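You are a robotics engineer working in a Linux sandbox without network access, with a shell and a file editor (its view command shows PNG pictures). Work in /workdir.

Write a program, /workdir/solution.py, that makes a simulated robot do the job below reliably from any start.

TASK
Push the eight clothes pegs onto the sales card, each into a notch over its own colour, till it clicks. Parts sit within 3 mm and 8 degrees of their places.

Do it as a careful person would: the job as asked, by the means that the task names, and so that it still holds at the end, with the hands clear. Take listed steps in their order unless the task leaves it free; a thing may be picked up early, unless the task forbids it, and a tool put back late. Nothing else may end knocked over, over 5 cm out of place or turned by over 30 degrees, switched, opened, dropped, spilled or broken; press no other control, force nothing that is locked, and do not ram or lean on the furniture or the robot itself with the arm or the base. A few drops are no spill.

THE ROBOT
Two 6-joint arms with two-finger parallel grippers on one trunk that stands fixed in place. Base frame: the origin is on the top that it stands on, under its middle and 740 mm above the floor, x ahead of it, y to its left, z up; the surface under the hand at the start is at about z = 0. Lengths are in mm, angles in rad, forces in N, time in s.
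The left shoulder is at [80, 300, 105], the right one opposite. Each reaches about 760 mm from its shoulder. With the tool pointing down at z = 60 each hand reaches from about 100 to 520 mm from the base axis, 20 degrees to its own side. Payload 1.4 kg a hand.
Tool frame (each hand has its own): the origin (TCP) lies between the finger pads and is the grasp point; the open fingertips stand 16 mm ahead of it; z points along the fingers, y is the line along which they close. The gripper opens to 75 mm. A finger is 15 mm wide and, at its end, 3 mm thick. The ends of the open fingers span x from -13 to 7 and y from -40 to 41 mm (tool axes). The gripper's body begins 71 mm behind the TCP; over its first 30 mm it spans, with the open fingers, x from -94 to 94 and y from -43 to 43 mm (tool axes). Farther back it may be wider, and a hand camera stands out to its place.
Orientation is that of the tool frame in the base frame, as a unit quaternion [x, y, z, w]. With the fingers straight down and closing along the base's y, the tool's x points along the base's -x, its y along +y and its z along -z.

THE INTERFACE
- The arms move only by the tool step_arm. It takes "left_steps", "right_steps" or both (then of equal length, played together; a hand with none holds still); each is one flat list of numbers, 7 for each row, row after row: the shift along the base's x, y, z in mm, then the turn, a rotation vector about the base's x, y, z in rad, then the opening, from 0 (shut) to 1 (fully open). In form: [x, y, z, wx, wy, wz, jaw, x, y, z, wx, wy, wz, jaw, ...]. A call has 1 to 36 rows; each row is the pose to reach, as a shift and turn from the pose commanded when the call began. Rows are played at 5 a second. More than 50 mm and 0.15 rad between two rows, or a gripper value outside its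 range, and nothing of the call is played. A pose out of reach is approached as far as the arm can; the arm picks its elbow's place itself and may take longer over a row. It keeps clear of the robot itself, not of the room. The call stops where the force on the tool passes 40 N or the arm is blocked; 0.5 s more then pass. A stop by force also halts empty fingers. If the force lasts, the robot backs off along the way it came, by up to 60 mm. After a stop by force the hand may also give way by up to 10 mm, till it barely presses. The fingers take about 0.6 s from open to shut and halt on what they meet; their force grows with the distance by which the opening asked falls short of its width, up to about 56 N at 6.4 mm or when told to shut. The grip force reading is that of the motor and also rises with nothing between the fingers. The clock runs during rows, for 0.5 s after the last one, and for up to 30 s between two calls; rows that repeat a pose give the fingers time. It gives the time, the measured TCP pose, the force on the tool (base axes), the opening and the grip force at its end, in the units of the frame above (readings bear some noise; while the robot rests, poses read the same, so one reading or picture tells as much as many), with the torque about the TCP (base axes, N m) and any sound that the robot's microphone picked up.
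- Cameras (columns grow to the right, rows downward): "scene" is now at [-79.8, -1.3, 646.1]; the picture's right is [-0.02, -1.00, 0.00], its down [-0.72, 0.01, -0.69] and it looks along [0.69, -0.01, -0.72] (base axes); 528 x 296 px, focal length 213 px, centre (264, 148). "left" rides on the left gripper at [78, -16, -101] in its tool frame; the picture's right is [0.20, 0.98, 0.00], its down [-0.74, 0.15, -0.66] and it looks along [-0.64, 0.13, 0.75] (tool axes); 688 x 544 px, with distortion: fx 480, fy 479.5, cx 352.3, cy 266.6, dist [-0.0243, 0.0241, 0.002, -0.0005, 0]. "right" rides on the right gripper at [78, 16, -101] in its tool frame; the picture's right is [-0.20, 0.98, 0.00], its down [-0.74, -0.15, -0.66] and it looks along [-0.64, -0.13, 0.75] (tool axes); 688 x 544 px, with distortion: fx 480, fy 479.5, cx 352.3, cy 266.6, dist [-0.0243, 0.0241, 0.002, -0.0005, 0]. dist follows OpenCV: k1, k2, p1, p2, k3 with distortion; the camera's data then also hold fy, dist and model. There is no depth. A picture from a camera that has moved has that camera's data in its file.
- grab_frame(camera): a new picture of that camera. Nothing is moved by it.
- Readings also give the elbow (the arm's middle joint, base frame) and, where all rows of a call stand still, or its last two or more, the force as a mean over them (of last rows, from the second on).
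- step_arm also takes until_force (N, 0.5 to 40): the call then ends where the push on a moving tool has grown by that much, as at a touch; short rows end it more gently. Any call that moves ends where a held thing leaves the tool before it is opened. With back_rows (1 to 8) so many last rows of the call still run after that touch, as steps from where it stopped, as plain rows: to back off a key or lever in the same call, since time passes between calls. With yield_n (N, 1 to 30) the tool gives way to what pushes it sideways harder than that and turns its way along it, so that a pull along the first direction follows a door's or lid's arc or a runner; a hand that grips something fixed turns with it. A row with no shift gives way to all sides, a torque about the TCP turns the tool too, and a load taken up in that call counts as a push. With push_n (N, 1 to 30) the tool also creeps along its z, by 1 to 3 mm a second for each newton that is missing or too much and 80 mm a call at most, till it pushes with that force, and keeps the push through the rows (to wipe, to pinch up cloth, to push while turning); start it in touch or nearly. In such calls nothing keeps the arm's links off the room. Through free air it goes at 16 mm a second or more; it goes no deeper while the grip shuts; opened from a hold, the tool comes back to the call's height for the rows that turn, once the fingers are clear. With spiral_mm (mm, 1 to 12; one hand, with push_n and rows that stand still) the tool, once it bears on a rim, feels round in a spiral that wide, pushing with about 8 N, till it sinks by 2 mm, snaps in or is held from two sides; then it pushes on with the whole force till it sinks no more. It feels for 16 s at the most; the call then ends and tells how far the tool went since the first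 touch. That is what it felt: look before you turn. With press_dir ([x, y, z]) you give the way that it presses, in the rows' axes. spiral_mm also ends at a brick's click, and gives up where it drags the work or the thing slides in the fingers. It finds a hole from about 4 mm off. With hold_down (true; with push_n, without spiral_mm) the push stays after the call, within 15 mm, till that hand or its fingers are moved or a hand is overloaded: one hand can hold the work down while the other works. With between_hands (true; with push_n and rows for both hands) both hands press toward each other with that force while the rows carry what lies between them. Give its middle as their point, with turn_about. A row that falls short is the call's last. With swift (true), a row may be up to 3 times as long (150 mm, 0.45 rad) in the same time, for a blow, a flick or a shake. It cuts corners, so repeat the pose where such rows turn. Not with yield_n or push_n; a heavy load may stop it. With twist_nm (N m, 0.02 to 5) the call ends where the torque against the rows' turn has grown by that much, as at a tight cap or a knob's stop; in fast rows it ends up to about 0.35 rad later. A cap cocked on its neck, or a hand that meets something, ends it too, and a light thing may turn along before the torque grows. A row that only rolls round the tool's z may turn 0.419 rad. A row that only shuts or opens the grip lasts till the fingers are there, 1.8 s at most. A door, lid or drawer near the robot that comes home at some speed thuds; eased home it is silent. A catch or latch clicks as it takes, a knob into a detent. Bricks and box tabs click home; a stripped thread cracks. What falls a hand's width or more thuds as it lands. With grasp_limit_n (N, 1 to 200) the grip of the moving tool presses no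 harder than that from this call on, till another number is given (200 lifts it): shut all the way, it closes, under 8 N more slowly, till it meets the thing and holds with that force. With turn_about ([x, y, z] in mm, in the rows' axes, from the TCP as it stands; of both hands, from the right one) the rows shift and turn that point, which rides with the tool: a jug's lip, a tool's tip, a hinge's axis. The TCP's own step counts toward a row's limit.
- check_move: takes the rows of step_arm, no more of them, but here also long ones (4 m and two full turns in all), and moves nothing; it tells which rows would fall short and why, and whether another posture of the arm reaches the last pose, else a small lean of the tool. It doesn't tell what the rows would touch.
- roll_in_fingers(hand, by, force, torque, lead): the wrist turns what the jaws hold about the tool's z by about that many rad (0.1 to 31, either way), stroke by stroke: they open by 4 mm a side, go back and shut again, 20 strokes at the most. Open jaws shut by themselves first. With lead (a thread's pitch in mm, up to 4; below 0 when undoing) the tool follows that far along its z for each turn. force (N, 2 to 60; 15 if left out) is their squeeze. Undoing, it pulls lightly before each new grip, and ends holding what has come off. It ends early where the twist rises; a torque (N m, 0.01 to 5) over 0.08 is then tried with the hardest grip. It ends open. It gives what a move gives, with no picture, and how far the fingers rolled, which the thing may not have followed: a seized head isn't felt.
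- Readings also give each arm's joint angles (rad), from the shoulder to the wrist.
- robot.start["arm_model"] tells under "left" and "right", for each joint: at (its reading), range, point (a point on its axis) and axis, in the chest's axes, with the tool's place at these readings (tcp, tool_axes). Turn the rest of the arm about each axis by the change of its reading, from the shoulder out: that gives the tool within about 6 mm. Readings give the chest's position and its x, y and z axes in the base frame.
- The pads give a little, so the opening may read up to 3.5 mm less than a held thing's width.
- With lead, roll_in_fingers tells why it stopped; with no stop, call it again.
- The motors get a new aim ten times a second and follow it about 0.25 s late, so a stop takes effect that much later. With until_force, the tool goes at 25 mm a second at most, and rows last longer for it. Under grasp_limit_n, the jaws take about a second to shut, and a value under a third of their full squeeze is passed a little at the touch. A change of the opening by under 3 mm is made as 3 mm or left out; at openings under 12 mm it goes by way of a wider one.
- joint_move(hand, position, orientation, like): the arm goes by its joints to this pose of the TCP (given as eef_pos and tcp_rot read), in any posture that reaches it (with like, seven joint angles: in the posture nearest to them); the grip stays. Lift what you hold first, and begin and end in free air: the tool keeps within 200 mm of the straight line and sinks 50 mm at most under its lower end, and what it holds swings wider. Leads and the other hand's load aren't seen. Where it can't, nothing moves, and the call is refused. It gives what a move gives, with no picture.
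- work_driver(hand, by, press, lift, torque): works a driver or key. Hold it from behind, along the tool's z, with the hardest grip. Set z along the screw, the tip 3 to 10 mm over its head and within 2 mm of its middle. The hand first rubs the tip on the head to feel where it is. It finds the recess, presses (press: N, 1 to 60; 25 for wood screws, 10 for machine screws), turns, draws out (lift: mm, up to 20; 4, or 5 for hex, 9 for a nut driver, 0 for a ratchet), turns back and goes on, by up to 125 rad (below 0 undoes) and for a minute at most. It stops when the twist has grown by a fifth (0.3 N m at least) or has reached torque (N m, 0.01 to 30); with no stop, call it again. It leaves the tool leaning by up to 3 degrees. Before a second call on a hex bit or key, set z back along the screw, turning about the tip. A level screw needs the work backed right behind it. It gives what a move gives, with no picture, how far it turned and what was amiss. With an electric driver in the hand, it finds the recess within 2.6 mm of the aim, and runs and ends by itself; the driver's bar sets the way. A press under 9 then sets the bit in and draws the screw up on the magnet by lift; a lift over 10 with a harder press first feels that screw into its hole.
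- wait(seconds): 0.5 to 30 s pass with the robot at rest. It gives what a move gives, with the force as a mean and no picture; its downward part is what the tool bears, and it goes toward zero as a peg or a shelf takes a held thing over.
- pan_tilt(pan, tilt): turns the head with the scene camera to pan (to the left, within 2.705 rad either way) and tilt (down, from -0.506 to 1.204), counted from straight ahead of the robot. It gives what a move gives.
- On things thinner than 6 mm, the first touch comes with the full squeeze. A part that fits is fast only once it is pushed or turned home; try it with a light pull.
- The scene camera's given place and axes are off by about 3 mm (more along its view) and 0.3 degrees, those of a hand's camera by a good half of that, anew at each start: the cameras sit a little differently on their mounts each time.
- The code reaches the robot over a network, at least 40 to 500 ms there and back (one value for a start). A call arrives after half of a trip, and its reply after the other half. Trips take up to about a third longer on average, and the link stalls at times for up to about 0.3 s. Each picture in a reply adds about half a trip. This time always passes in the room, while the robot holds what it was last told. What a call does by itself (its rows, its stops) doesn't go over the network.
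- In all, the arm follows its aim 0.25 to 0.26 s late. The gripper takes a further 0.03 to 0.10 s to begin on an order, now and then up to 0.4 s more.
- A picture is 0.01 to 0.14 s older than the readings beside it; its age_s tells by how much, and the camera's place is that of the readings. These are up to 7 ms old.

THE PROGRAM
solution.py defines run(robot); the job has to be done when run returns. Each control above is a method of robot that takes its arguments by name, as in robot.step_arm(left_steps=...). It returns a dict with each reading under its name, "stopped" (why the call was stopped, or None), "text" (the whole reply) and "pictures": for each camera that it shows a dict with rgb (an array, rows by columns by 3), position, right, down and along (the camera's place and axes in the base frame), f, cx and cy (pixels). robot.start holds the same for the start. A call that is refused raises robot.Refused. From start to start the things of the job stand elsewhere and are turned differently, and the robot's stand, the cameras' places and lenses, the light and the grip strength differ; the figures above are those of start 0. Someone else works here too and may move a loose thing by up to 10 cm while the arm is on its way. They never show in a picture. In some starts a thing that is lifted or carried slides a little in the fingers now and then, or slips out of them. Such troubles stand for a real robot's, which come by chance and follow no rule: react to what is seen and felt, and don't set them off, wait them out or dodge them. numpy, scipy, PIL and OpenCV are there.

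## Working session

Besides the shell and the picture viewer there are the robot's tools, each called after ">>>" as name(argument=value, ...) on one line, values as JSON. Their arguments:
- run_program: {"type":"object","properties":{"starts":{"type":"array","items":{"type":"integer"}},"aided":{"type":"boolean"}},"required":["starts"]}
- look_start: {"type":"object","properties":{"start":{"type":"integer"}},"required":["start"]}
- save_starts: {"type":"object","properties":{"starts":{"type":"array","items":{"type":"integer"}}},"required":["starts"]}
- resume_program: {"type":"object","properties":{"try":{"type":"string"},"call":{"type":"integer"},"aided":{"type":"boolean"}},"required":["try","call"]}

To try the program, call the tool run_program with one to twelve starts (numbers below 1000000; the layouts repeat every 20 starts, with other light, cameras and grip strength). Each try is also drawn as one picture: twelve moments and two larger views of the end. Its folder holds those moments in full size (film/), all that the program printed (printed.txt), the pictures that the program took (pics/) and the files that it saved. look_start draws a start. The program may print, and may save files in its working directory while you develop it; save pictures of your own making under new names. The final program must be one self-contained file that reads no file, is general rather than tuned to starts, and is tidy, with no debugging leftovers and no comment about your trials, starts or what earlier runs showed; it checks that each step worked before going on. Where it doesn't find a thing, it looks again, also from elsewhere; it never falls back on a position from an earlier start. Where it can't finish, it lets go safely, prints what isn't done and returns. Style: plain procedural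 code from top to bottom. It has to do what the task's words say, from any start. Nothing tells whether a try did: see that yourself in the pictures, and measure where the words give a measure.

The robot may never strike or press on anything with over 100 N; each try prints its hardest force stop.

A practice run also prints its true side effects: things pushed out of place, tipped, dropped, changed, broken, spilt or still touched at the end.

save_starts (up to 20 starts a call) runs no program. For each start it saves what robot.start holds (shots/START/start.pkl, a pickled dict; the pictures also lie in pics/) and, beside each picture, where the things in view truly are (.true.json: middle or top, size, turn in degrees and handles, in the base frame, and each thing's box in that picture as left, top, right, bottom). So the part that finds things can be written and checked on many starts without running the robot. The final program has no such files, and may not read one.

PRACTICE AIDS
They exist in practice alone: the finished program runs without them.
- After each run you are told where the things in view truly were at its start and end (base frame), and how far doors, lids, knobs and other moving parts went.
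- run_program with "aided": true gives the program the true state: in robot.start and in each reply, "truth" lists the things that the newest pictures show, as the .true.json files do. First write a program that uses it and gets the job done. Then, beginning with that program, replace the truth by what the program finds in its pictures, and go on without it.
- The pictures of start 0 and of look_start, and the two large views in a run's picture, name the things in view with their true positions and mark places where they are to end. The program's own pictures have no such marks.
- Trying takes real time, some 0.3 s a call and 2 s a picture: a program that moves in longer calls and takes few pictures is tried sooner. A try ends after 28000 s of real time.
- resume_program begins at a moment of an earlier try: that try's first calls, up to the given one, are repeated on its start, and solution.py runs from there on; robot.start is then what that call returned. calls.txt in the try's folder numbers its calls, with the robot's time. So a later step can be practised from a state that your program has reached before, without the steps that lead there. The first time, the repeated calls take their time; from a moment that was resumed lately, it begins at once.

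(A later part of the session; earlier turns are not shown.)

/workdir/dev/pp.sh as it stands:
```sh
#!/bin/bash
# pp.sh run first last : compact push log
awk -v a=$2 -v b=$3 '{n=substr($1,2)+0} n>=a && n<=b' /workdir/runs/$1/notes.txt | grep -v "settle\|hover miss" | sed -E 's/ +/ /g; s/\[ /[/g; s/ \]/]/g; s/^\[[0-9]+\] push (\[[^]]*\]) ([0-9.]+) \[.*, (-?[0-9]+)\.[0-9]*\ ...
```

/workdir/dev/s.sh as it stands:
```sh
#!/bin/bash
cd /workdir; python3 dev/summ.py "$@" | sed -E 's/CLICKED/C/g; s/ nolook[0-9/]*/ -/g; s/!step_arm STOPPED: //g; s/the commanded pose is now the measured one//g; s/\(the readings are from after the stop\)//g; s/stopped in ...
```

>>> run_program(starts=[60,61,62,63,64,65,66,67,68,69,70,71])

```text
start 60: the program ran to its end; ended at 503 s after 309 calls; force stops 0; side effects: none; picture: runs/023_start60/film.png
truly, at the start (base frame, mm): clothes peg middle [240.0, 234.0, 42.0], turned -90.0 degrees; clothes peg middle [240.0, -192.0, 42.0], turned -90.0 degrees; clothes peg middle [240.0, 318.0, 42.0], turned -90.0 degrees; clothes peg middle [240.0, -318.0, 42.0], turned -90.0 degrees; clothes peg middle [240.0, 276.0, 42.0], turned -90.0 degrees; clothes peg middle [240.0, 192.0, 42.0], turned -90.0 degrees; clothes peg middle [240.0, -276.0, 42.0], turned -90.0 degrees; clothes peg middle [240.0, -234.0, 42.0], turned -90.0 degrees; leaflet middle [538.0, -126.0, 133.0], turned -82.0 degrees; sales card carton middle [630.0, -520.0, 70.0], turned -93.0 degrees; sales card middle [260.0, 0.0, 55.0], turned -90.0 degrees
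truly, at the end (base frame, mm): clothes peg middle [260.0, 95.0, 97.0], turned -90.0 degrees; clothes peg middle [260.0, -68.0, 97.0], turned -90.0 degrees; clothes peg middle [260.0, 41.0, 97.0], turned -90.0 degrees; clothes peg middle [260.0, -14.0, 97.0], turned -90.0 degrees; clothes peg middle [260.0, 14.0, 97.0], turned -90.0 degrees; clothes peg middle [260.0, -40.0, 97.0], turned -90.0 degrees; clothes peg middle [260.0, 68.0, 97.0], turned -91.0 degrees; clothes peg middle [260.0, -95.0, 97.0], turned -90.0 degrees; sales card carton middle [630.0, -520.0, 70.0], turned -93.0 degrees
All eight pegs have clicked home.

start 61: the program ran to its end; ended at 448 s after 286 calls; force stops 0; side effects: none; picture: runs/023_start61/film.png
truly, at the start (base frame, mm): clothes peg middle [290.0, 234.0, 42.0], turned -90.0 degrees; clothes peg middle [290.0, -192.0, 42.0], turned -90.0 degrees; clothes peg middle [290.0, 318.0, 42.0], turned -90.0 degrees; clothes peg middle [290.0, -318.0, 42.0], turned -90.0 degrees; clothes peg middle [290.0, 276.0, 42.0], turned -90.0 degrees; clothes peg middle [290.0, 192.0, 42.0], turned -90.0 degrees; clothes peg middle [290.0, -276.0, 42.0], turned -90.0 degrees; clothes peg middle [290.0, -234.0, 42.0], turned -90.0 degrees; leaflet middle [508.0, 26.0, 133.0], turned -100.0 degrees; sales card middle [310.0, 0.0, 55.0], turned -90.0 degrees; sales card carton middle [680.0, -520.0, 70.0], turned -93.0 degrees
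truly, at the end (base frame, mm): clothes peg middle [310.0, 95.0, 97.0], turned -90.0 degrees; clothes peg middle [310.0, 67.0, 97.0], turned -90.0 degrees; clothes peg middle [310.0, 41.0, 97.0], turned -90.0 degrees; clothes peg middle [310.0, -14.0, 97.0], turned -90.0 degrees; clothes peg middle [310.0, 13.0, 97.0], turned -91.0 degrees; clothes peg middle [310.0, -40.0, 97.0], turned -91.0 degrees; clothes peg middle [310.0, -69.0, 97.0], turned -90.0 degrees; clothes peg middle [310.0, -95.0, 97.0], turned -90.0 degrees
All eight pegs have clicked home.

start 62: the program ran to its end; ended at 560 s after 340 calls; force stops 0; side effects: none; picture: runs/023_start62/film.png
truly, at the start (base frame, mm): clothes peg middle [190.0, 134.0, 42.0], turned -90.0 degrees; clothes peg middle [190.0, -292.0, 42.0], turned -90.0 degrees; clothes peg middle [190.0, 218.0, 42.0], turned -90.0 degrees; clothes peg middle [190.0, 176.0, 42.0], turned -90.0 degrees; clothes peg middle [190.0, 92.0, 42.0], turned -90.0 degrees; clothes peg middle [190.0, -376.0, 42.0], turned -90.0 degrees; clothes peg middle [190.0, -334.0, 42.0], turned -90.0 degrees; leaflet middle [403.0, -240.0, 133.0], turned -81.0 degrees; sales card middle [210.0, -100.0, 55.0], turned -90.0 degrees; sales card carton middle [580.0, -620.0, 70.0], turned -93.0 degrees
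truly, at the end (base frame, mm): clothes peg middle [209.0, -195.0, 98.0], turned -90.0 degrees; clothes peg middle [209.0, -167.0, 97.0], turned -90.0 degrees; clothes peg middle [209.0, -58.0, 97.0], turned -90.0 degrees; clothes peg middle [209.0, -113.0, 98.0], turned -90.0 degrees; clothes peg middle [209.0, -85.0, 97.0], turned -90.0 degrees; clothes peg middle [209.0, -140.0, 97.0], turned -90.0 degrees; clothes peg middle [209.0, -32.0, 97.0], turned -90.0 degrees; clothes peg middle [209.0, -5.0, 97.0], turned -90.0 degrees; leaflet middle [403.0, -240.0, 133.0], turned -81.0 degrees; sales card carton middle [580.0, -620.0, 70.0], turned -93.0 degrees
All eight pegs have clicked home.

start 63: the program ran to its end; ended at 422 s after 302 calls; force stops 0; side effects: none; picture: runs/023_start63/film.png
truly, at the start (base frame, mm): clothes peg middle [290.0, 184.0, 42.0], turned -90.0 degrees; clothes peg middle [290.0, -242.0, 42.0], turned -90.0 degrees; clothes peg middle [290.0, 268.0, 42.0], turned -90.0 degrees; clothes peg middle [290.0, -368.0, 42.0], turned -90.0 degrees; clothes peg middle [290.0, 226.0, 42.0], turned -90.0 degrees; clothes peg middle [290.0, 142.0, 42.0], turned -90.0 degrees; clothes peg middle [290.0, -326.0, 42.0], turned -90.0 degrees; clothes peg middle [290.0, -284.0, 42.0], turned -90.0 degrees; leaflet middle [605.0, -189.0, 133.0], turned -80.0 degrees; sales card middle [310.0, -50.0, 55.0], turned -90.0 degrees; sales card carton middle [680.0, -570.0, 70.0], turned -93.0 degrees
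truly, at the end (base frame, mm): clothes peg middle [311.0, 45.0, 97.0], turned -89.0 degrees; clothes peg middle [311.0, -117.0, 97.0], turned -90.0 degrees; clothes peg middle [311.0, -90.0, 97.0], turned -91.0 degrees; clothes peg middle [311.0, -64.0, 97.0], turned -90.0 degrees; clothes peg middle [311.0, -36.0, 97.0], turned -90.0 degrees; clothes peg middle [311.0, -9.0, 97.0], turned -90.0 degrees; clothes peg middle [311.0, 17.0, 97.0], turned -90.0 degrees; clothes peg middle [311.0, -145.0, 98.0], turned -90.0 degrees
All eight pegs have clicked home.

start 64: the program ran to its end; ended at 442 s after 311 calls; force stops 0; side effects: none; picture: runs/023_start64/film.png
truly, at the start (base frame, mm): clothes peg middle [290.0, 184.0, 42.0], turned -90.0 degrees; clothes peg middle [290.0, -242.0, 42.0], turned -90.0 degrees; clothes peg middle [290.0, 268.0, 42.0], turned -90.0 degrees; clothes peg middle [290.0, -368.0, 42.0], turned -90.0 degrees; clothes peg middle [290.0, 226.0, 42.0], turned -90.0 degrees; clothes peg middle [290.0, 142.0, 42.0], turned -90.0 degrees; clothes peg middle [290.0, -326.0, 42.0], turned -90.0 degrees; clothes peg middle [290.0, -284.0, 42.0], turned -90.0 degrees; leaflet middle [567.0, -160.0, 133.0], turned -97.0 degrees; sales card middle [310.0, -50.0, 55.0], turned -90.0 degrees; sales card carton middle [680.0, -570.0, 70.0], turned -93.0 degrees
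truly, at the end (base frame, mm): clothes peg middle [308.0, 46.0, 97.0], turned -90.0 degrees; clothes peg middle [308.0, 19.0, 97.0], turned -90.0 degrees; clothes peg middle [308.0, -90.0, 97.0], turned -91.0 degrees; clothes peg middle [308.0, -64.0, 97.0], turned -89.0 degrees; clothes peg middle [308.0, -36.0, 97.0], turned -90.0 degrees; clothes peg middle [308.0, -9.0, 97.0], turned -91.0 degrees; clothes peg middle [308.0, -117.0, 97.0], turned -90.0 degrees; clothes peg middle [308.0, -144.0, 97.0], turned -90.0 degrees
All eight pegs have clicked home.

start 65: the program ran to its end; ended at 474 s after 303 calls; force stops 0; side effects: none; picture: runs/023_start65/film.png
truly, at the start (base frame, mm): clothes peg middle [290.0, 234.0, 42.0], turned -90.0 degrees; clothes peg middle [290.0, -192.0, 42.0], turned -90.0 degrees; clothes peg middle [290.0, 318.0, 42.0], turned -90.0 degrees; clothes peg middle [290.0, -318.0, 42.0], turned -90.0 degrees; clothes peg middle [290.0, 276.0, 42.0], turned -90.0 degrees; clothes peg middle [290.0, 192.0, 42.0], turned -90.0 degrees; clothes peg middle [290.0, -276.0, 42.0], turned -90.0 degrees; clothes peg middle [290.0, -234.0, 42.0], turned -90.0 degrees; sales card middle [310.0, 0.0, 55.0], turned -90.0 degrees; leaflet middle [606.0, -20.0, 133.0], turned -105.0 degrees; sales card carton middle [680.0, -520.0, 70.0], turned -93.0 degrees
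truly, at the end (base frame, mm): clothes peg middle [312.0, 95.0, 97.0], turned -90.0 degrees; clothes peg middle [312.0, -68.0, 97.0], turned -90.0 degrees; clothes peg middle [312.0, 41.0, 97.0], turned -90.0 degrees; clothes peg middle [312.0, -14.0, 97.0], turned -89.0 degrees; clothes peg middle [312.0, 14.0, 97.0], turned -91.0 degrees; clothes peg middle [312.0, -41.0, 97.0], turned -90.0 degrees; clothes peg middle [312.0, 68.0, 97.0], turned -90.0 degrees; clothes peg middle [312.0, -95.0, 97.0], turned -92.0 degrees
All eight pegs have clicked home.

start 66: the program ran to its end; ended at 458 s after 314 calls; force stops 0; side effects: none; picture: runs/023_start66/film.png
truly, at the start (base frame, mm): clothes peg middle [240.0, 184.0, 42.0], turned -90.0 degrees; clothes peg middle [240.0, -242.0, 42.0], turned -90.0 degrees; clothes peg middle [240.0, 268.0, 42.0], turned -90.0 degrees; clothes peg middle [240.0, -368.0, 42.0], turned -90.0 degrees; clothes peg middle [240.0, 226.0, 42.0], turned -90.0 degrees; clothes peg middle [240.0, 142.0, 42.0], turned -90.0 degrees; clothes peg middle [240.0, -326.0, 42.0], turned -90.0 degrees; clothes peg middle [240.0, -284.0, 42.0], turned -90.0 degrees; leaflet middle [499.0, 39.0, 133.0], turned -104.0 degrees; sales card middle [260.0, -50.0, 55.0], turned -90.0 degrees; sales card carton middle [630.0, -570.0, 70.0], turned -93.0 degrees
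truly, at the end (base frame, mm): clothes peg middle [262.0, 45.0, 97.0], turned -90.0 degrees; clothes peg middle [262.0, 18.0, 97.0], turned -90.0 degrees; clothes peg middle [262.0, -90.0, 97.0], turned -89.0 degrees; clothes peg middle [263.0, -64.0, 97.0], turned -90.0 degrees; clothes peg middle [262.0, -36.0, 97.0], turned -90.0 degrees; clothes peg middle [262.0, -9.0, 97.0], turned -91.0 degrees; clothes peg middle [262.0, -118.0, 97.0], turned -91.0 degrees; clothes peg middle [262.0, -145.0, 97.0], turned -91.0 degrees; sales card carton middle [630.0, -570.0, 70.0], turned -93.0 degrees
All eight pegs have clicked home.

start 67: the program ran to its end; ended at 409 s after 286 calls; force stops 2, the hardest at 44 N; side effects: none; picture: runs/023_start67/film.png
truly, at the start (base frame, mm): clothes peg middle [240.0, 234.0, 42.0], turned -90.0 degrees; clothes peg middle [240.0, -192.0, 42.0], turned -90.0 degrees; clothes peg middle [240.0, 318.0, 42.0], turned -90.0 degrees; clothes peg middle [240.0, -318.0, 42.0], turned -90.0 degrees; clothes peg middle [240.0, 276.0, 42.0], turned -90.0 degrees; clothes peg middle [240.0, 192.0, 42.0], turned -90.0 degrees; clothes peg middle [240.0, -276.0, 42.0], turned -90.0 degrees; clothes peg middle [240.0, -234.0, 42.0], turned -90.0 degrees; leaflet middle [436.0, 58.0, 133.0], turned -99.0 degrees; sales card middle [260.0, 0.0, 55.0], turned -90.0 degrees; sales card carton middle [630.0, -520.0, 70.0], turned -93.0 degrees
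truly, at the end (base frame, mm): clothes peg middle [260.0, 95.0, 97.0], turned -90.0 degrees; clothes peg middle [260.0, -67.0, 98.0], turned -90.0 degrees; clothes peg middle [260.0, 41.0, 97.0], turned -90.0 degrees; clothes peg middle [260.0, -13.0, 97.0], turned -90.0 degrees; clothes peg middle [260.0, 14.0, 97.0], turned -91.0 degrees; clothes peg middle [260.0, -40.0, 97.0], turned -90.0 degrees; clothes peg middle [260.0, 68.0, 97.0], turned -91.0 degrees; clothes peg middle [260.0, -95.0, 97.0], turned -90.0 degrees; sales card carton middle [630.0, -520.0, 70.0], turned -93.0 degrees
All eight pegs have clicked home.

start 68: the program ran to its end; ended at 469 s after 319 calls; force stops 0; side effects: none; picture: runs/023_start68/film.png
truly, at the start (base frame, mm): clothes peg middle [290.0, 134.0, 42.0], turned -90.0 degrees; clothes peg middle [290.0, -292.0, 42.0], turned -90.0 degrees; clothes peg middle [290.0, 218.0, 42.0], turned -90.0 degrees; clothes peg middle [290.0, 176.0, 42.0], turned -90.0 degrees; clothes peg middle [290.0, 92.0, 42.0], turned -90.0 degrees; clothes peg middle [290.0, -376.0, 42.0], turned -90.0 degrees; clothes peg middle [290.0, -334.0, 42.0], turned -90.0 degrees; sales card middle [310.0, -100.0, 55.0], turned -90.0 degrees; leaflet middle [518.0, -88.0, 133.0], turned -86.0 degrees; sales card carton middle [680.0, -620.0, 70.0], turned -93.0 degrees
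truly, at the end (base frame, mm): clothes peg middle [308.0, -5.0, 97.0], turned -90.0 degrees; clothes peg middle [308.0, -168.0, 97.0], turned -90.0 degrees; clothes peg middle [308.0, -59.0, 97.0], turned -89.0 degrees; clothes peg middle [309.0, -114.0, 97.0], turned -89.0 degrees; clothes peg middle [308.0, -86.0, 97.0], turned -89.0 degrees; clothes peg middle [308.0, -141.0, 97.0], turned -90.0 degrees; clothes peg middle [308.0, -34.0, 97.0], turned -90.0 degrees; clothes peg middle [308.0, -195.0, 97.0], turned -90.0 degrees
All eight pegs have clicked home.

start 69: the program ran to its end; ended at 488 s after 295 calls; force stops 0; side effects: none; picture: runs/023_start69/film.png
truly, at the start (base frame, mm): clothes peg middle [190.0, 134.0, 42.0], turned -90.0 degrees; clothes peg middle [190.0, -292.0, 42.0], turned -90.0 degrees; clothes peg middle [190.0, 218.0, 42.0], turned -90.0 degrees; clothes peg middle [190.0, 176.0, 42.0], turned -90.0 degrees; clothes peg middle [190.0, 92.0, 42.0], turned -90.0 degrees; clothes peg middle [190.0, -376.0, 42.0], turned -90.0 degrees; clothes peg middle [190.0, -334.0, 42.0], turned -90.0 degrees; leaflet middle [492.0, 7.0, 133.0], turned -78.0 degrees; sales card carton middle [580.0, -620.0, 70.0], turned -93.0 degrees; sales card middle [210.0, -100.0, 55.0], turned -90.0 degrees
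truly, at the end (base frame, mm): clothes peg middle [212.0, -194.0, 97.0], turned -90.0 degrees; clothes peg middle [212.0, -167.0, 97.0], turned -89.0 degrees; clothes peg middle [212.0, -58.0, 97.0], turned -91.0 degrees; clothes peg middle [212.0, -113.0, 97.0], turned -90.0 degrees; clothes peg middle [212.0, -86.0, 97.0], turned -91.0 degrees; clothes peg middle [212.0, -140.0, 97.0], turned -90.0 degrees; clothes peg middle [212.0, -33.0, 97.0], turned -91.0 degrees; clothes peg middle [212.0, -5.0, 97.0], turned -90.0 degrees; sales card carton middle [580.0, -620.0, 70.0], turned -93.0 degrees
All eight pegs have clicked home.

start 70: the program ran to its end; ended at 464 s after 336 calls; force stops 0; side effects: none; picture: runs/023_start70/film.png
truly, at the start (base frame, mm): clothes peg middle [290.0, 84.0, 42.0], turned -90.0 degrees; clothes peg middle [290.0, -342.0, 42.0], turned -90.0 degrees; clothes peg middle [290.0, 168.0, 42.0], turned -90.0 degrees; clothes peg middle [290.0, 126.0, 42.0], turned -90.0 degrees; clothes peg middle [290.0, 42.0, 42.0], turned -90.0 degrees; clothes peg middle [290.0, -384.0, 42.0], turned -90.0 degrees; sales card middle [310.0, -150.0, 55.0], turned -90.0 degrees; leaflet middle [588.0, -141.0, 133.0], turned -82.0 degrees
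truly, at the end (base frame, mm): clothes peg middle [309.0, -54.0, 97.0], turned -90.0 degrees; clothes peg middle [309.0, -82.0, 97.0], turned -90.0 degrees; clothes peg middle [309.0, -109.0, 97.0], turned -90.0 degrees; clothes peg middle [309.0, -162.0, 97.0], turned -90.0 degrees; clothes peg middle [309.0, -135.0, 97.0], turned -89.0 degrees; clothes peg middle [309.0, -190.0, 97.0], turned -91.0 degrees; clothes peg middle [309.0, -218.0, 97.0], turned -90.0 degrees; clothes peg middle [309.0, -245.0, 97.0], turned -90.0 degrees; sales card middle [310.0, -150.0, 55.0], turned -90.0 degrees
All eight pegs have clicked home.

start 71: the program ran to its end; ended at 442 s after 291 calls; force stops 1, the hardest at 40 N; side effects: none; picture: runs/023_start71/film.png
truly, at the start (base frame, mm): clothes peg middle [290.0, 234.0, 42.0], turned -90.0 degrees; clothes peg middle [290.0, -192.0, 42.0], turned -90.0 degrees; clothes peg middle [290.0, 318.0, 42.0], turned -90.0 degrees; clothes peg middle [290.0, -318.0, 42.0], turned -90.0 degrees; clothes peg middle [290.0, 276.0, 42.0], turned -90.0 degrees; clothes peg middle [290.0, 192.0, 42.0], turned -90.0 degrees; clothes peg middle [290.0, -276.0, 42.0], turned -90.0 degrees; clothes peg middle [290.0, -234.0, 42.0], turned -90.0 degrees; leaflet middle [531.0, -36.0, 133.0], turned -80.0 degrees; sales card middle [310.0, 0.0, 55.0], turned -90.0 degrees; sales card carton middle [680.0, -520.0, 70.0], turned -93.0 degrees
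truly, at the end (base frame, mm): clothes peg middle [310.0, 95.0, 97.0], turned -90.0 degrees; clothes peg middle [310.0, 69.0, 97.0], turned -90.0 degrees; clothes peg middle [310.0, 42.0, 97.0], turned -91.0 degrees; clothes peg middle [310.0, -13.0, 97.0], turned -89.0 degrees; clothes peg middle [310.0, 15.0, 97.0], turned -91.0 degrees; clothes peg middle [310.0, -39.0, 97.0], turned -91.0 degrees; clothes peg middle [310.0, -67.0, 97.0], turned -90.0 degrees; clothes peg middle [310.0, -95.0, 98.0], turned -90.0 degrees
All eight pegs have clicked home.
```

```bash
cd /workdir; for s in 60 61 62 63 64 65 66 67 68 69 70 71; do echo "== $s"; W=600 dev/s.sh runs/023_start$s | grep -E "MISS|STUCK|FAIL|clamp|shoulder|F4" ; done; grep -h "left the\|leaves\|slip" runs/023*/notes.txt | head
```

```text
== 60
== 61
== 62
[236] 3l B18 -  x=1 MISSED n4 L6.3/8.83 (1.1,12.3,97.) -  x=3.5 MISSED n4 L5.2/5.59 (4.1,12.9,99.4) -  x=-1.5 C n14 L17.5/17.2 (-3.1,14.1,61.1) s27/33
== 63
== 64
== 65
== 66
[154] 2l A26  x=1 MISSED n4 L6.9/7.4 (1.5,40.3,98.7)  x=3.5 MISSED n4 L6.5/6.58 (3.5,40.1,97.7)  x=-1.5 C n14 L22.1/22.86 (0.5,41.2,62.) s30/39
== 67
[83] 1r B22 -  x=1 F44 C n15 L23.7/28.61 (2.1,68.1,61.2) s31/32
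[149] 2l B14 -  x=1 F44 C n18 L30.0/None (0.1,40.7,58.9) s25/26
== 68
== 69
== 70
== 71
[224] 3l A18  x=1 F40 C n14 L24.1/None (-2.,12.7,61.) s37/39
```

View /workdir/runs/023_start66/film.png

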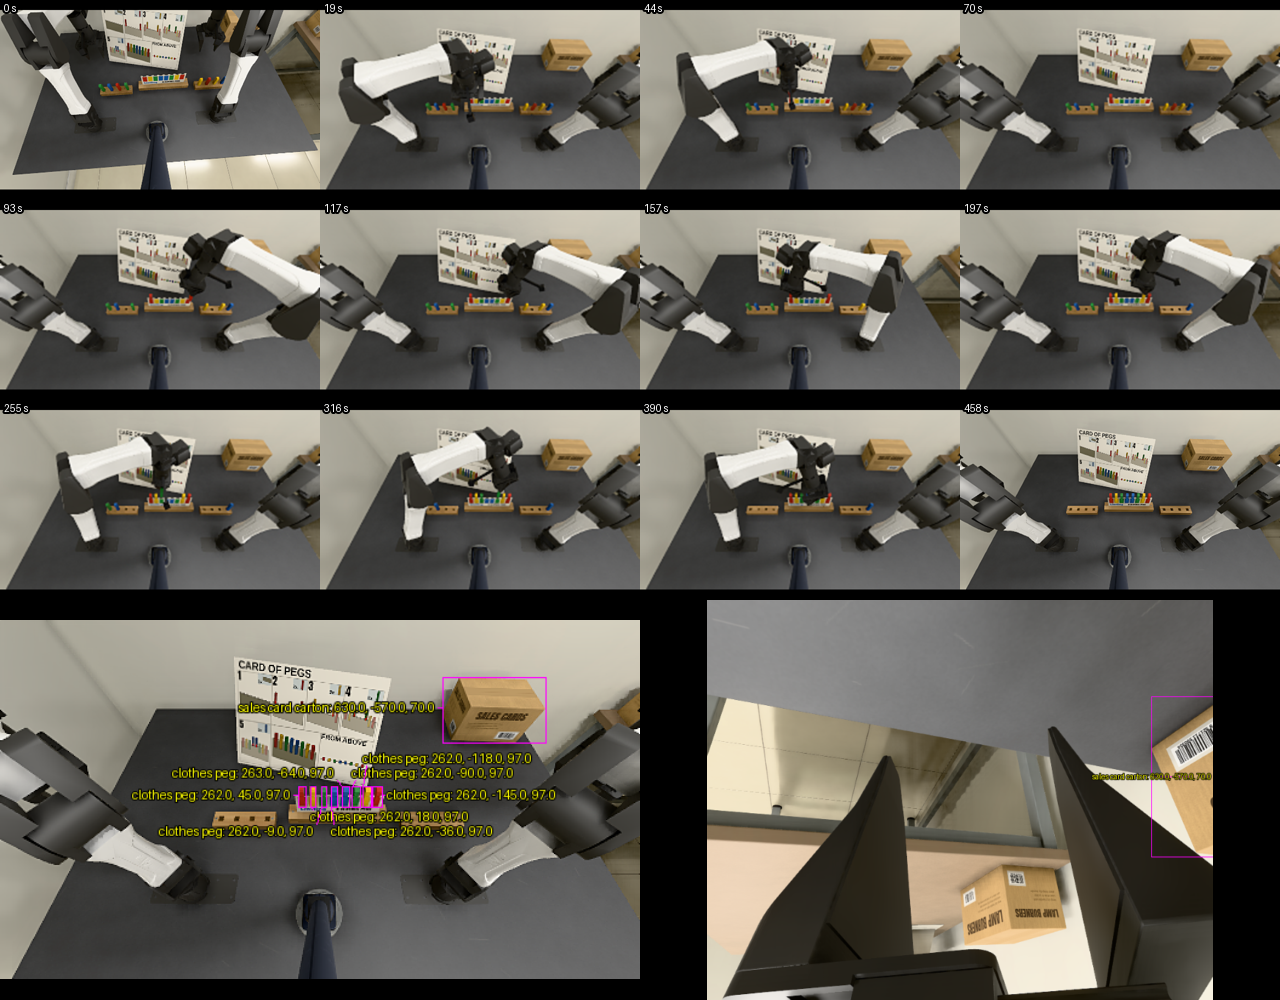

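```bash
cd /workdir; cat > /tmp/last.py <<'EOF'
import glob, cv2, numpy as np, sys
ims=[]
for s in sys.argv[2:]:
    f=sorted(glob.glob(f'/workdir/runs/{sys.argv[1]}_start{s}/ov_*.jpg'))
    if f:
        n=f[-1].split('ov_')[1][:3]
    p=sorted([x for x in glob.glob(f'/workdir/runs/{sys.argv[1]}_start{s}/pics/*.png')+glob.glob(f'/workdir/runs/{sys.argv[1]}_start{s}/pics/*.jpg') if 'scene' not in x])[-1]
    im=cv2.imread(p)[::-1,::-1]
    im=cv2.resize(im,(430,340),interpolation=cv2.INTER_AREA); im=np.ascontiguousarray(im)
    cv2.putText(im,s,(5,25),0,0.8,(0,255,255),2); ims.append(im)
while len(ims)%3: ims.append(np.zeros_like(ims[0]))
cv2.imwrite('/tmp/g.png',np.vstack([np.hstack(ims[i:i+3]) for i in range(0,len(ims),3)]))
EOF
ls runs/023_start60/pics | tail -3; python3 /tmp/last.py 023 60 61 62 63 64 65 66 67 68 69 70 71
```

```text
334_right.png
353_right.json
353_right.png
```

View /tmp/g.png

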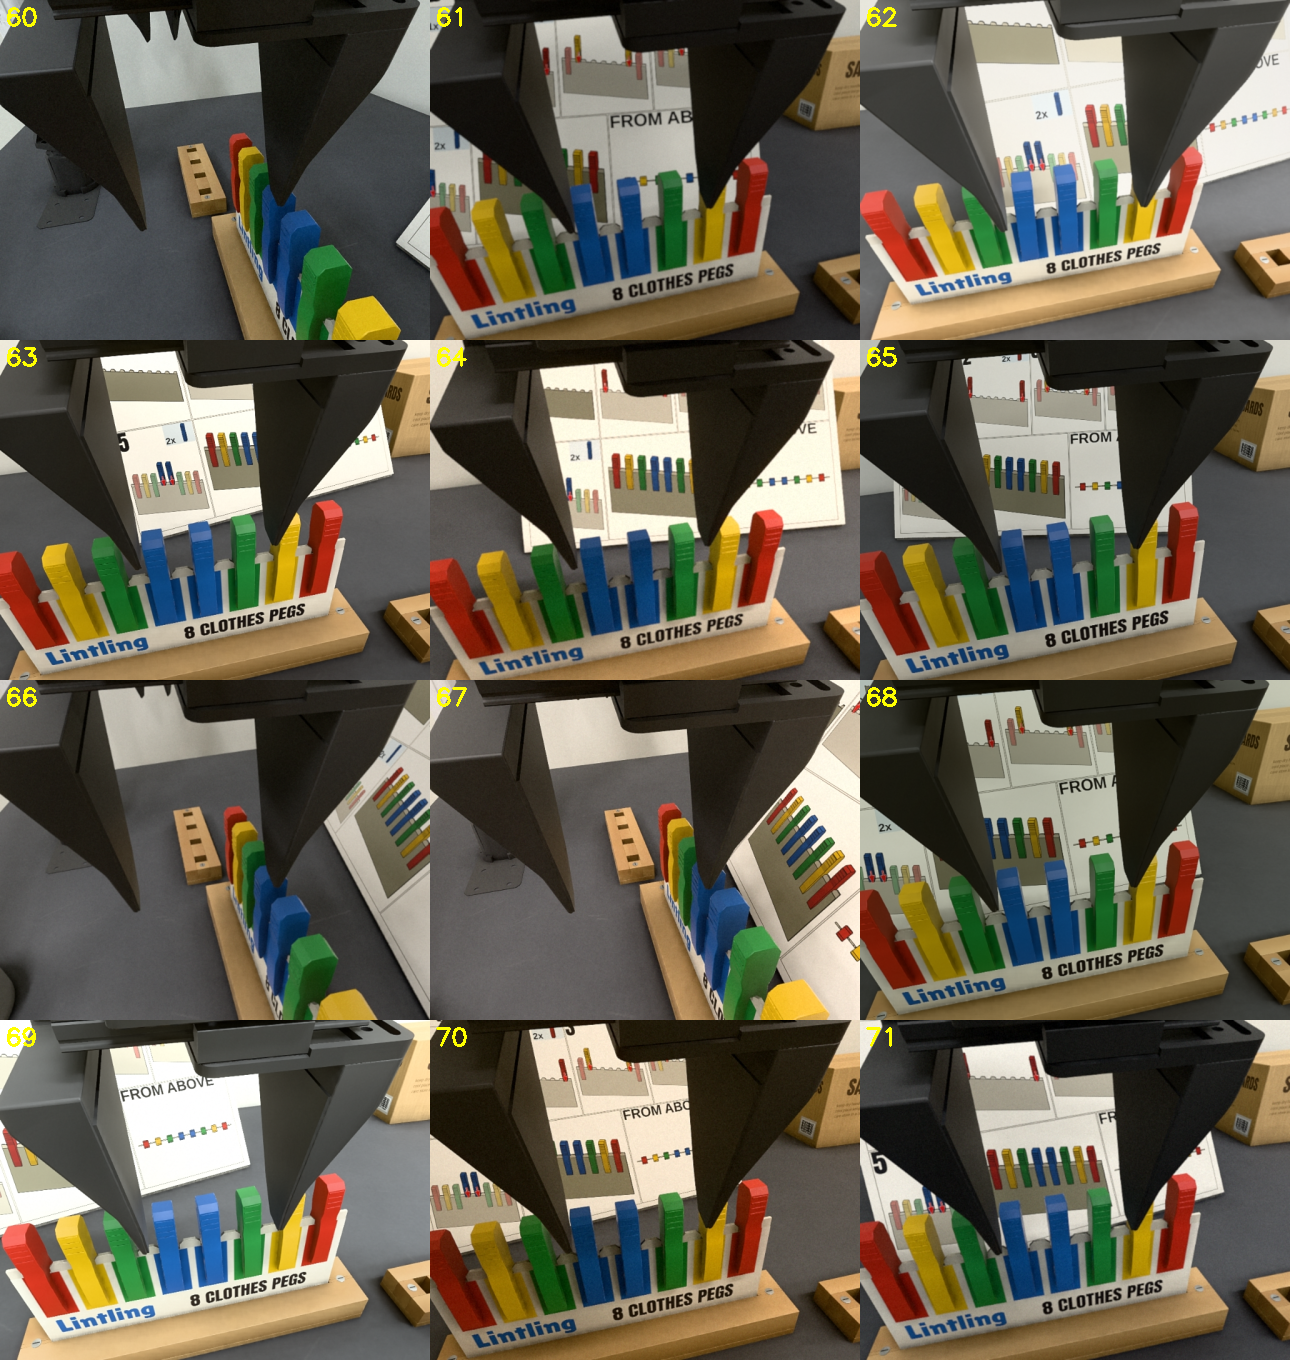

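```bash
cd /workdir; dev/pp.sh 021_start22 250 272 | cut -c1-260; sed -n 258,268p runs/021_start22/calls.txt | cut -c1-200; grep -l "left the tool\|has left\|leaves the tool" runs/*/notes.txt; grep -h "STOPPED" runs/02[23]*/notes.txt | sed -E 's/^\[[0-9]+\] //; s/[0-9.]+/N/g' | sort | uniq -c | sort -rn | cut -c1-260 | head -20
```

```text
[251] ===== 1 right [190.8 -311. 6.] B 10.0
[253] look right True [(97, 103)] [-1.2 1.4 -0.] [5.8 -0.8 -3.3] 
[256] look right True [(82, 95), (0, 0)] [-1.5 -0.4 0.2] [0.2 -5.6 -1.6] 
[258] look right True [(73, 90), (0, 0)] [-0.1 0.1 0.] [-0.5 -2.6 0.9] 
[261] gripped 15.1 [0. 0. 0. -0.6 0.4 -1.]
[263] held True (61, 74) [0.8 0.5 -0.5] [0.1 0.6 -0.6]
[264] step_arm STOPPED: stopped in row 7 (right hand): the held thing left the tool; the commanded pose is now the measured one ['stopped in row 7 (right hand): the held 
[264] FAILED stopped in row 7 (right hand): the held thing left the tool; the commanded pose is now the measured one
258 443.0 s grab_frame
259 444.4 s step_arm
260 445.5 s step_arm
261 447.3 s step_arm
262 449.2 s step_arm
263 449.5 s grab_frame
264 451.7 s step_arm
265 453.4 s step_arm
266 455.8 s step_arm
267 463.1 s step_arm
268 464.6 s pan_tilt
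runs/015_start2/notes.txt
runs/021_start22/notes.txt
    172 step_arm STOPPED: None ['heard: snap']
      2 step_arm STOPPED: stopped in row N (left hand): the force on the tool passed its limit at N N (the readings are from after the stop); the commanded pose is now the measured one ['heard: snap', 'stopped in row N (left hand): the force on the tool passed
      1 step_arm STOPPED: stopped in row N (right hand): the force on the tool passed its limit at N N (the readings are from after the stop); the commanded pose is now the measured one ['heard: snap', 'stopped in row N (right hand): the force on the tool pass
```

```bash
cd /workdir; grep -n -B6 -A3 "left the tool" runs/015_start2/notes.txt | cut -c1-220 | head -40; dev/pp.sh 021_start22 225 251 | cut -c1-200; ls runs/021_start22/pics | tail -32 | tr '\n' ' '; ls runs/021_start22/film; for r in runs/*; do echo -n "$(basename $r):$(grep -c gripped $r/notes.txt 2>/dev/null) "; done
```

```text
231-[286] step_arm STOPPED: None ["right hand out of reach, approached as far as the arm can: row 1 (row 1: the arm would meet the robot's body; short by 3.0 mm and 0.0 rad)"]
232-[287] step_arm STOPPED: None ["right hand out of reach, approached as far as the arm can: row 1 (row 1: the arm would meet the robot's body; short by 4.0 mm and 0.0 rad)"]
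233-[287] entered 1 [  10.4 -254.9   48.4] [1.0, -0.3, 0.9]
234-[288] step_arm STOPPED: None ["right hand out of reach, approached as far as the arm can: row 2 (row 2: the arm would meet the robot's body; short by 6.0 mm and 0.0 rad)"]
235-[288] push [  10.4 -254.9   48.4] [0. 0. 0.] None [0.0, -0.02, 0.07]
236-[289] unload [   8.8 -253.5   51.3] [ 0.1  0.1 -0.1] [0.5, 0.6, -1.3] [0.02, 0.03, 0.0]
237:[292] step_arm STOPPED: stopped in row 10 (right hand): the held thing left the tool; the commanded pose is now the measured one ['heard: pop, thud', 'stopped in row 10 (right hand): the held thing left the tool; the
238-[294] held False (6, 61) [0. 0. 0.] [0. 0. 0.]
[226] enter -2.6
[1.1 -2.6 17.9]2.7 [0.7 -3. 16.7]6.7 
[229] unload missed [-2.1 -2. 18.] [-0.8, 1.2, -1.5]
[231] enter 3.9
[-0.7 3.4 18.1]1.8 [-0.5 3.7 16.6]5.5 
[234] unload missed [-1.7 3.9 17.6] [-0.7, -0.8, -0.7]
[235] enter -3.9
[1. -4.7 18.7]2.8 [0.8 -4.2 16.7]5.9 
[238] unload missed [-0.5 -3.8 18.1] [-0.4, -0.1, -0.8]
[238] * put back -3.9 [-0.5 -3.8 18.1]
[251] ===== 1 right [190.8 -311. 6.] B 10.0
592_left.json 592_left.png 595_left.json 595_left.png 597_left.json 597_left.png 601_left.json 601_left.png 603_left.json 603_left.png 606_left.json 606_left.png 608_left.json 608_left.png 625_left.json 625_left.png 629_right.json 629_right.png 631_right.json 631_right.png 638_right.json 638_right.png 640_right.json 640_right.png 642_right.json 642_right.png 645_right.json 645_right.png 648_right.json 648_right.png 668_right.json 668_right.png 00_0s.png
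01_156s.png
02_465s.png
03_488s.png
04_511s.png
05_634s.png
06_704s.png
07_745s.png
08_827s.png
09_833s.png
10_927s.png
11_1029s.png
002_start1: 003_start0: 004_start0: 005_start0: 006_start0: 006_start3: 006_start6: 008_start0:1 009_start0: 010_start0: 011_start0:1 012_start0:3 013_start0: 014_start0: 015_start0:8 015_start10:1 015_start16:3 015_start2:7 016_start0:8 016_start10:8 016_start16:8 016_start2:8 017_start21:8 017_start22:2 017_start23:8 017_start27:8 017_start28:8 017_start29:3 017_start30:8 017_start34:0 018_start22:8 018_start29:8 018_start34:2 019_start22:1 019_start34:2 020_start22:10 020_start34:10 021_start22:11 021_start34:13 022_start40:8 022_start41:8 022_start42:8 022_start43:8 022_start46:8 022_start48:8 022_start49:8 022_start50:8 022_start54:8 022_start56:8 023_start60:8 023_start61:8 023_start62:8 023_start63:8 023_start64:8 023_start65:8 023_start66:8 023_start67:8 023_start68:8 023_start69:8 023_start70:8 023_start71:8 
```

```bash
cd /workdir; grep "^\[26[4-7]\]" runs/021_start22/notes.txt | cut -c1-700; python3 - <<'EOF'
import cv2, glob, numpy as np, json
r='/workdir/runs/021_start22/'
fs=sorted(glob.glob(r+'pics/*.png'))
sc=[f for f in fs if 'scene' in f]; print([f[-14:] for f in sc])
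EOF
```

```text
[264] step_arm STOPPED: stopped in row 7 (right hand): the held thing left the tool; the commanded pose is now the measured one ['stopped in row 7 (right hand): the held thing left the tool; the commanded pose is now the measured one']
[264] FAILED stopped in row 7 (right hand): the held thing left the tool; the commanded pose is now the measured one
['/000_scene.png', '/008_scene.png', '/059_scene.png', '/162_scene.png', '/281_scene.png', '/283_scene.png', '/285_scene.png', '/287_scene.png', '/289_scene.png', '/308_scene.png', '/310_scene.png', '/312_scene.png', '/314_scene.png', '/316_scene.png', '/318_scene.png', '/320_scene.png', '/322_scene.png', '/324_scene.png', '/326_scene.png', '/328_scene.png', '/330_scene.png', '/332_scene.png', '/334_scene.png', '/336_scene.png', '/338_scene.png', '/340_scene.png', '/342_scene.png', '/344_scene.png', '/346_scene.png', '/348_scene.png', '/350_scene.png', '/352_scene.png', '/354_scene.png', '/356_scene.png', '/431_scene.png', '/433_scene.png', '/435_scene.png', '/437_scene.png', '/439_scene.png', '/451_scene.png', '/453_scene.png', '/455_scene.png', '/457_scene.png', '/459_scene.png', '/471_scene.png', '/473_scene.png', '/475_scene.png', '/477_scene.png', '/479_scene.png', '/491_scene.png', '/493_scene.png', '/495_scene.png', '/497_scene.png', '/499_scene.png', '/541_scene.png', '/543_scene.png', '/545_scene.png', '/547_scene.png', '/549_scene.png']
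```

```bash
cd /workdir; python3 - <<'EOF'
import cv2, glob, numpy as np, json
r='/workdir/runs/021_start22/'
a=cv2.imread(r+'pics/281_scene.png'); b=cv2.imread(r+'pics/308_scene.png')
a=cv2.resize(a[90:250,230:480],None,fx=2.6,fy=2.6,interpolation=cv2.INTER_CUBIC); b=cv2.resize(b[90:250,230:480],None,fx=2.6,fy=2.6,interpolation=cv2.INTER_CUBIC)
hs=sorted(f for f in glob.glob(r+'pics/*right.png') if 285<int(f[-13:-10])<308); print(hs)
h=[cv2.resize(cv2.imread(f)[::-1,::-1],(650,514)) for f in (hs[0],hs[-1])]
cv2.imwrite('/tmp/g.png',np.vstack([np.hstack([a,b]),np.hstack(h)]))
EOF
```

```text
['/workdir/runs/021_start22/pics/291_right.png', '/workdir/runs/021_start22/pics/294_right.png', '/workdir/runs/021_start22/pics/296_right.png', '/workdir/runs/021_start22/pics/302_right.png']
```

View /tmp/g.png

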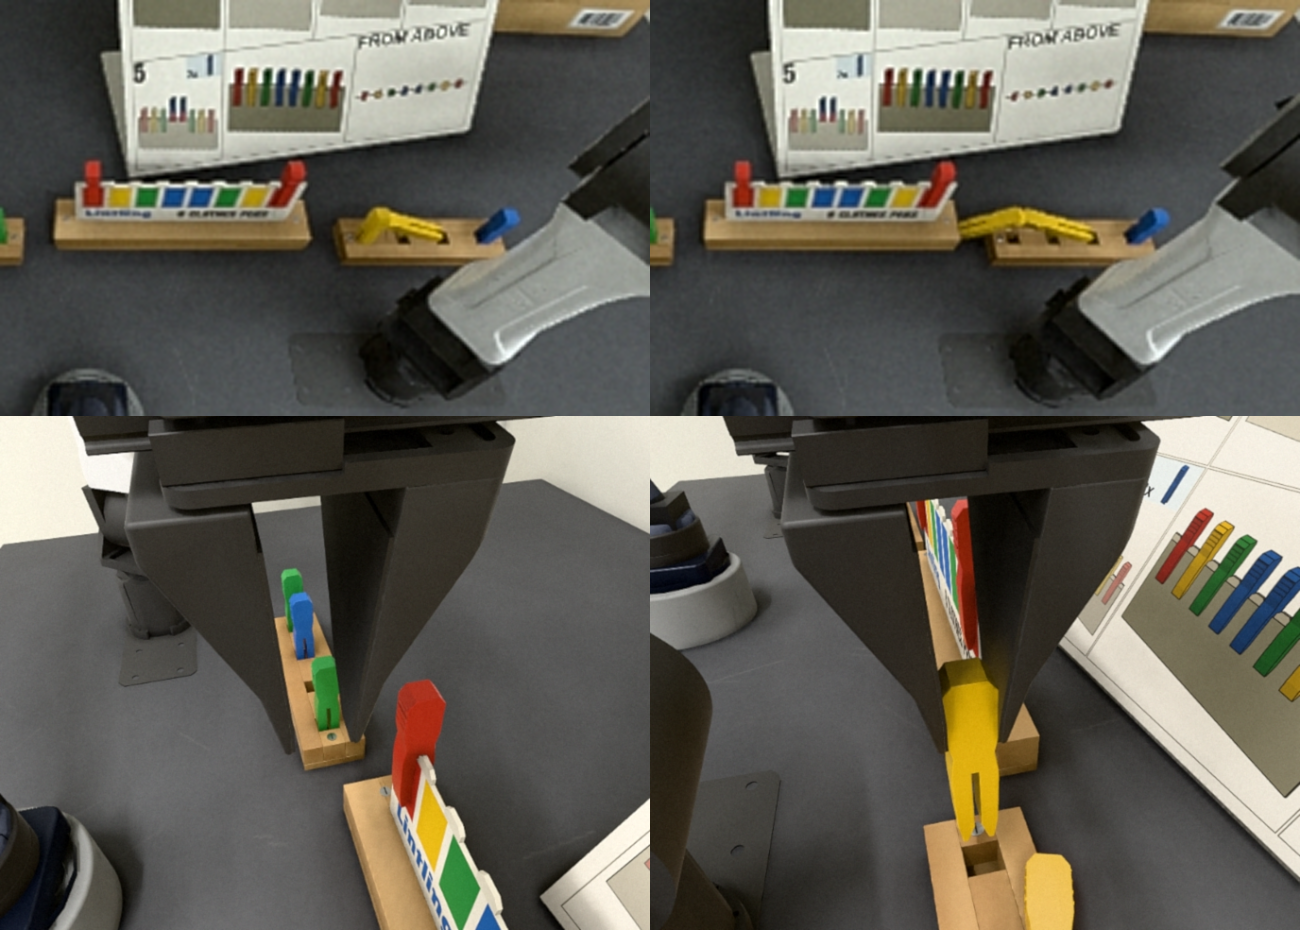

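```bash
cd /workdir; cat > /tmp/heldstat.py <<'EOF'
import re,glob,sys,numpy as np
rows=[]
for f in sorted(sum((glob.glob(f'/workdir/runs/{p}_*/notes.txt') for p in sys.argv[1:]),[])):
    for l in open(f):
        m=re.match(r'\[(\d+)\] held (\w+) \((\d+), (\d+)\) \[(.*?)\] \[(.*?)\]',l)
        if m:
            v=np.array((m[5]+' '+m[6]).split(),float); rows.append(v)
            if m[2]=='False' or np.abs(v[:3]).max()>3 or np.abs(v[3:]).max()>2.2: print(f.split('/')[-2],l.strip())
rows=np.array(rows); print(len(rows),rows.mean(0).round(2),rows.std(0).round(2))
EOF
python3 /tmp/heldstat.py 023
```

```text
023_start63 [123] held True (71, 71) [-0.4  1.2 -0.2] [ 1.4  2.9 -0.5]
023_start63 [202] held True (70, 84) [-0.5 -2.2 -0.7] [-2.5  0.3  0.9]
023_start64 [279] held True (49, 66) [-0.6  2.3  0.5] [ 2.8 -0.3 -0.4]
023_start65 [61] held True (53, 58) [-1.7  3.6 -0.8] [ 4.6  1.3 -1.5]
023_start65 [132] held True (71, 74) [0.1 0.7 0. ] [ 0.4  2.6 -0.6]
023_start67 [16] held True (68, 69) [0.1 0.9 0.2] [ 0.6 -2.8 -0.9]
023_start67 [162] held True (64, 83) [-0.6  0.3  0.1] [ 0.3 -2.7 -0.1]
023_start68 [127] held True (64, 74) [ 0.1  0.6 -0.1] [ 0.5  3.  -0.4]
023_start69 [193] held True (68, 99) [0.9 2.6 0.9] [ 2.3 -0.1 -2.2]
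023_start71 [56] held True (65, 71) [-0.2  0.9  0.1] [ 0.6  3.2 -0.8]
156 [ 0.01  0.39 -0.01  0.42  0.14 -0.24] [0.46 0.67 0.45 0.79 0.95 0.58]
```

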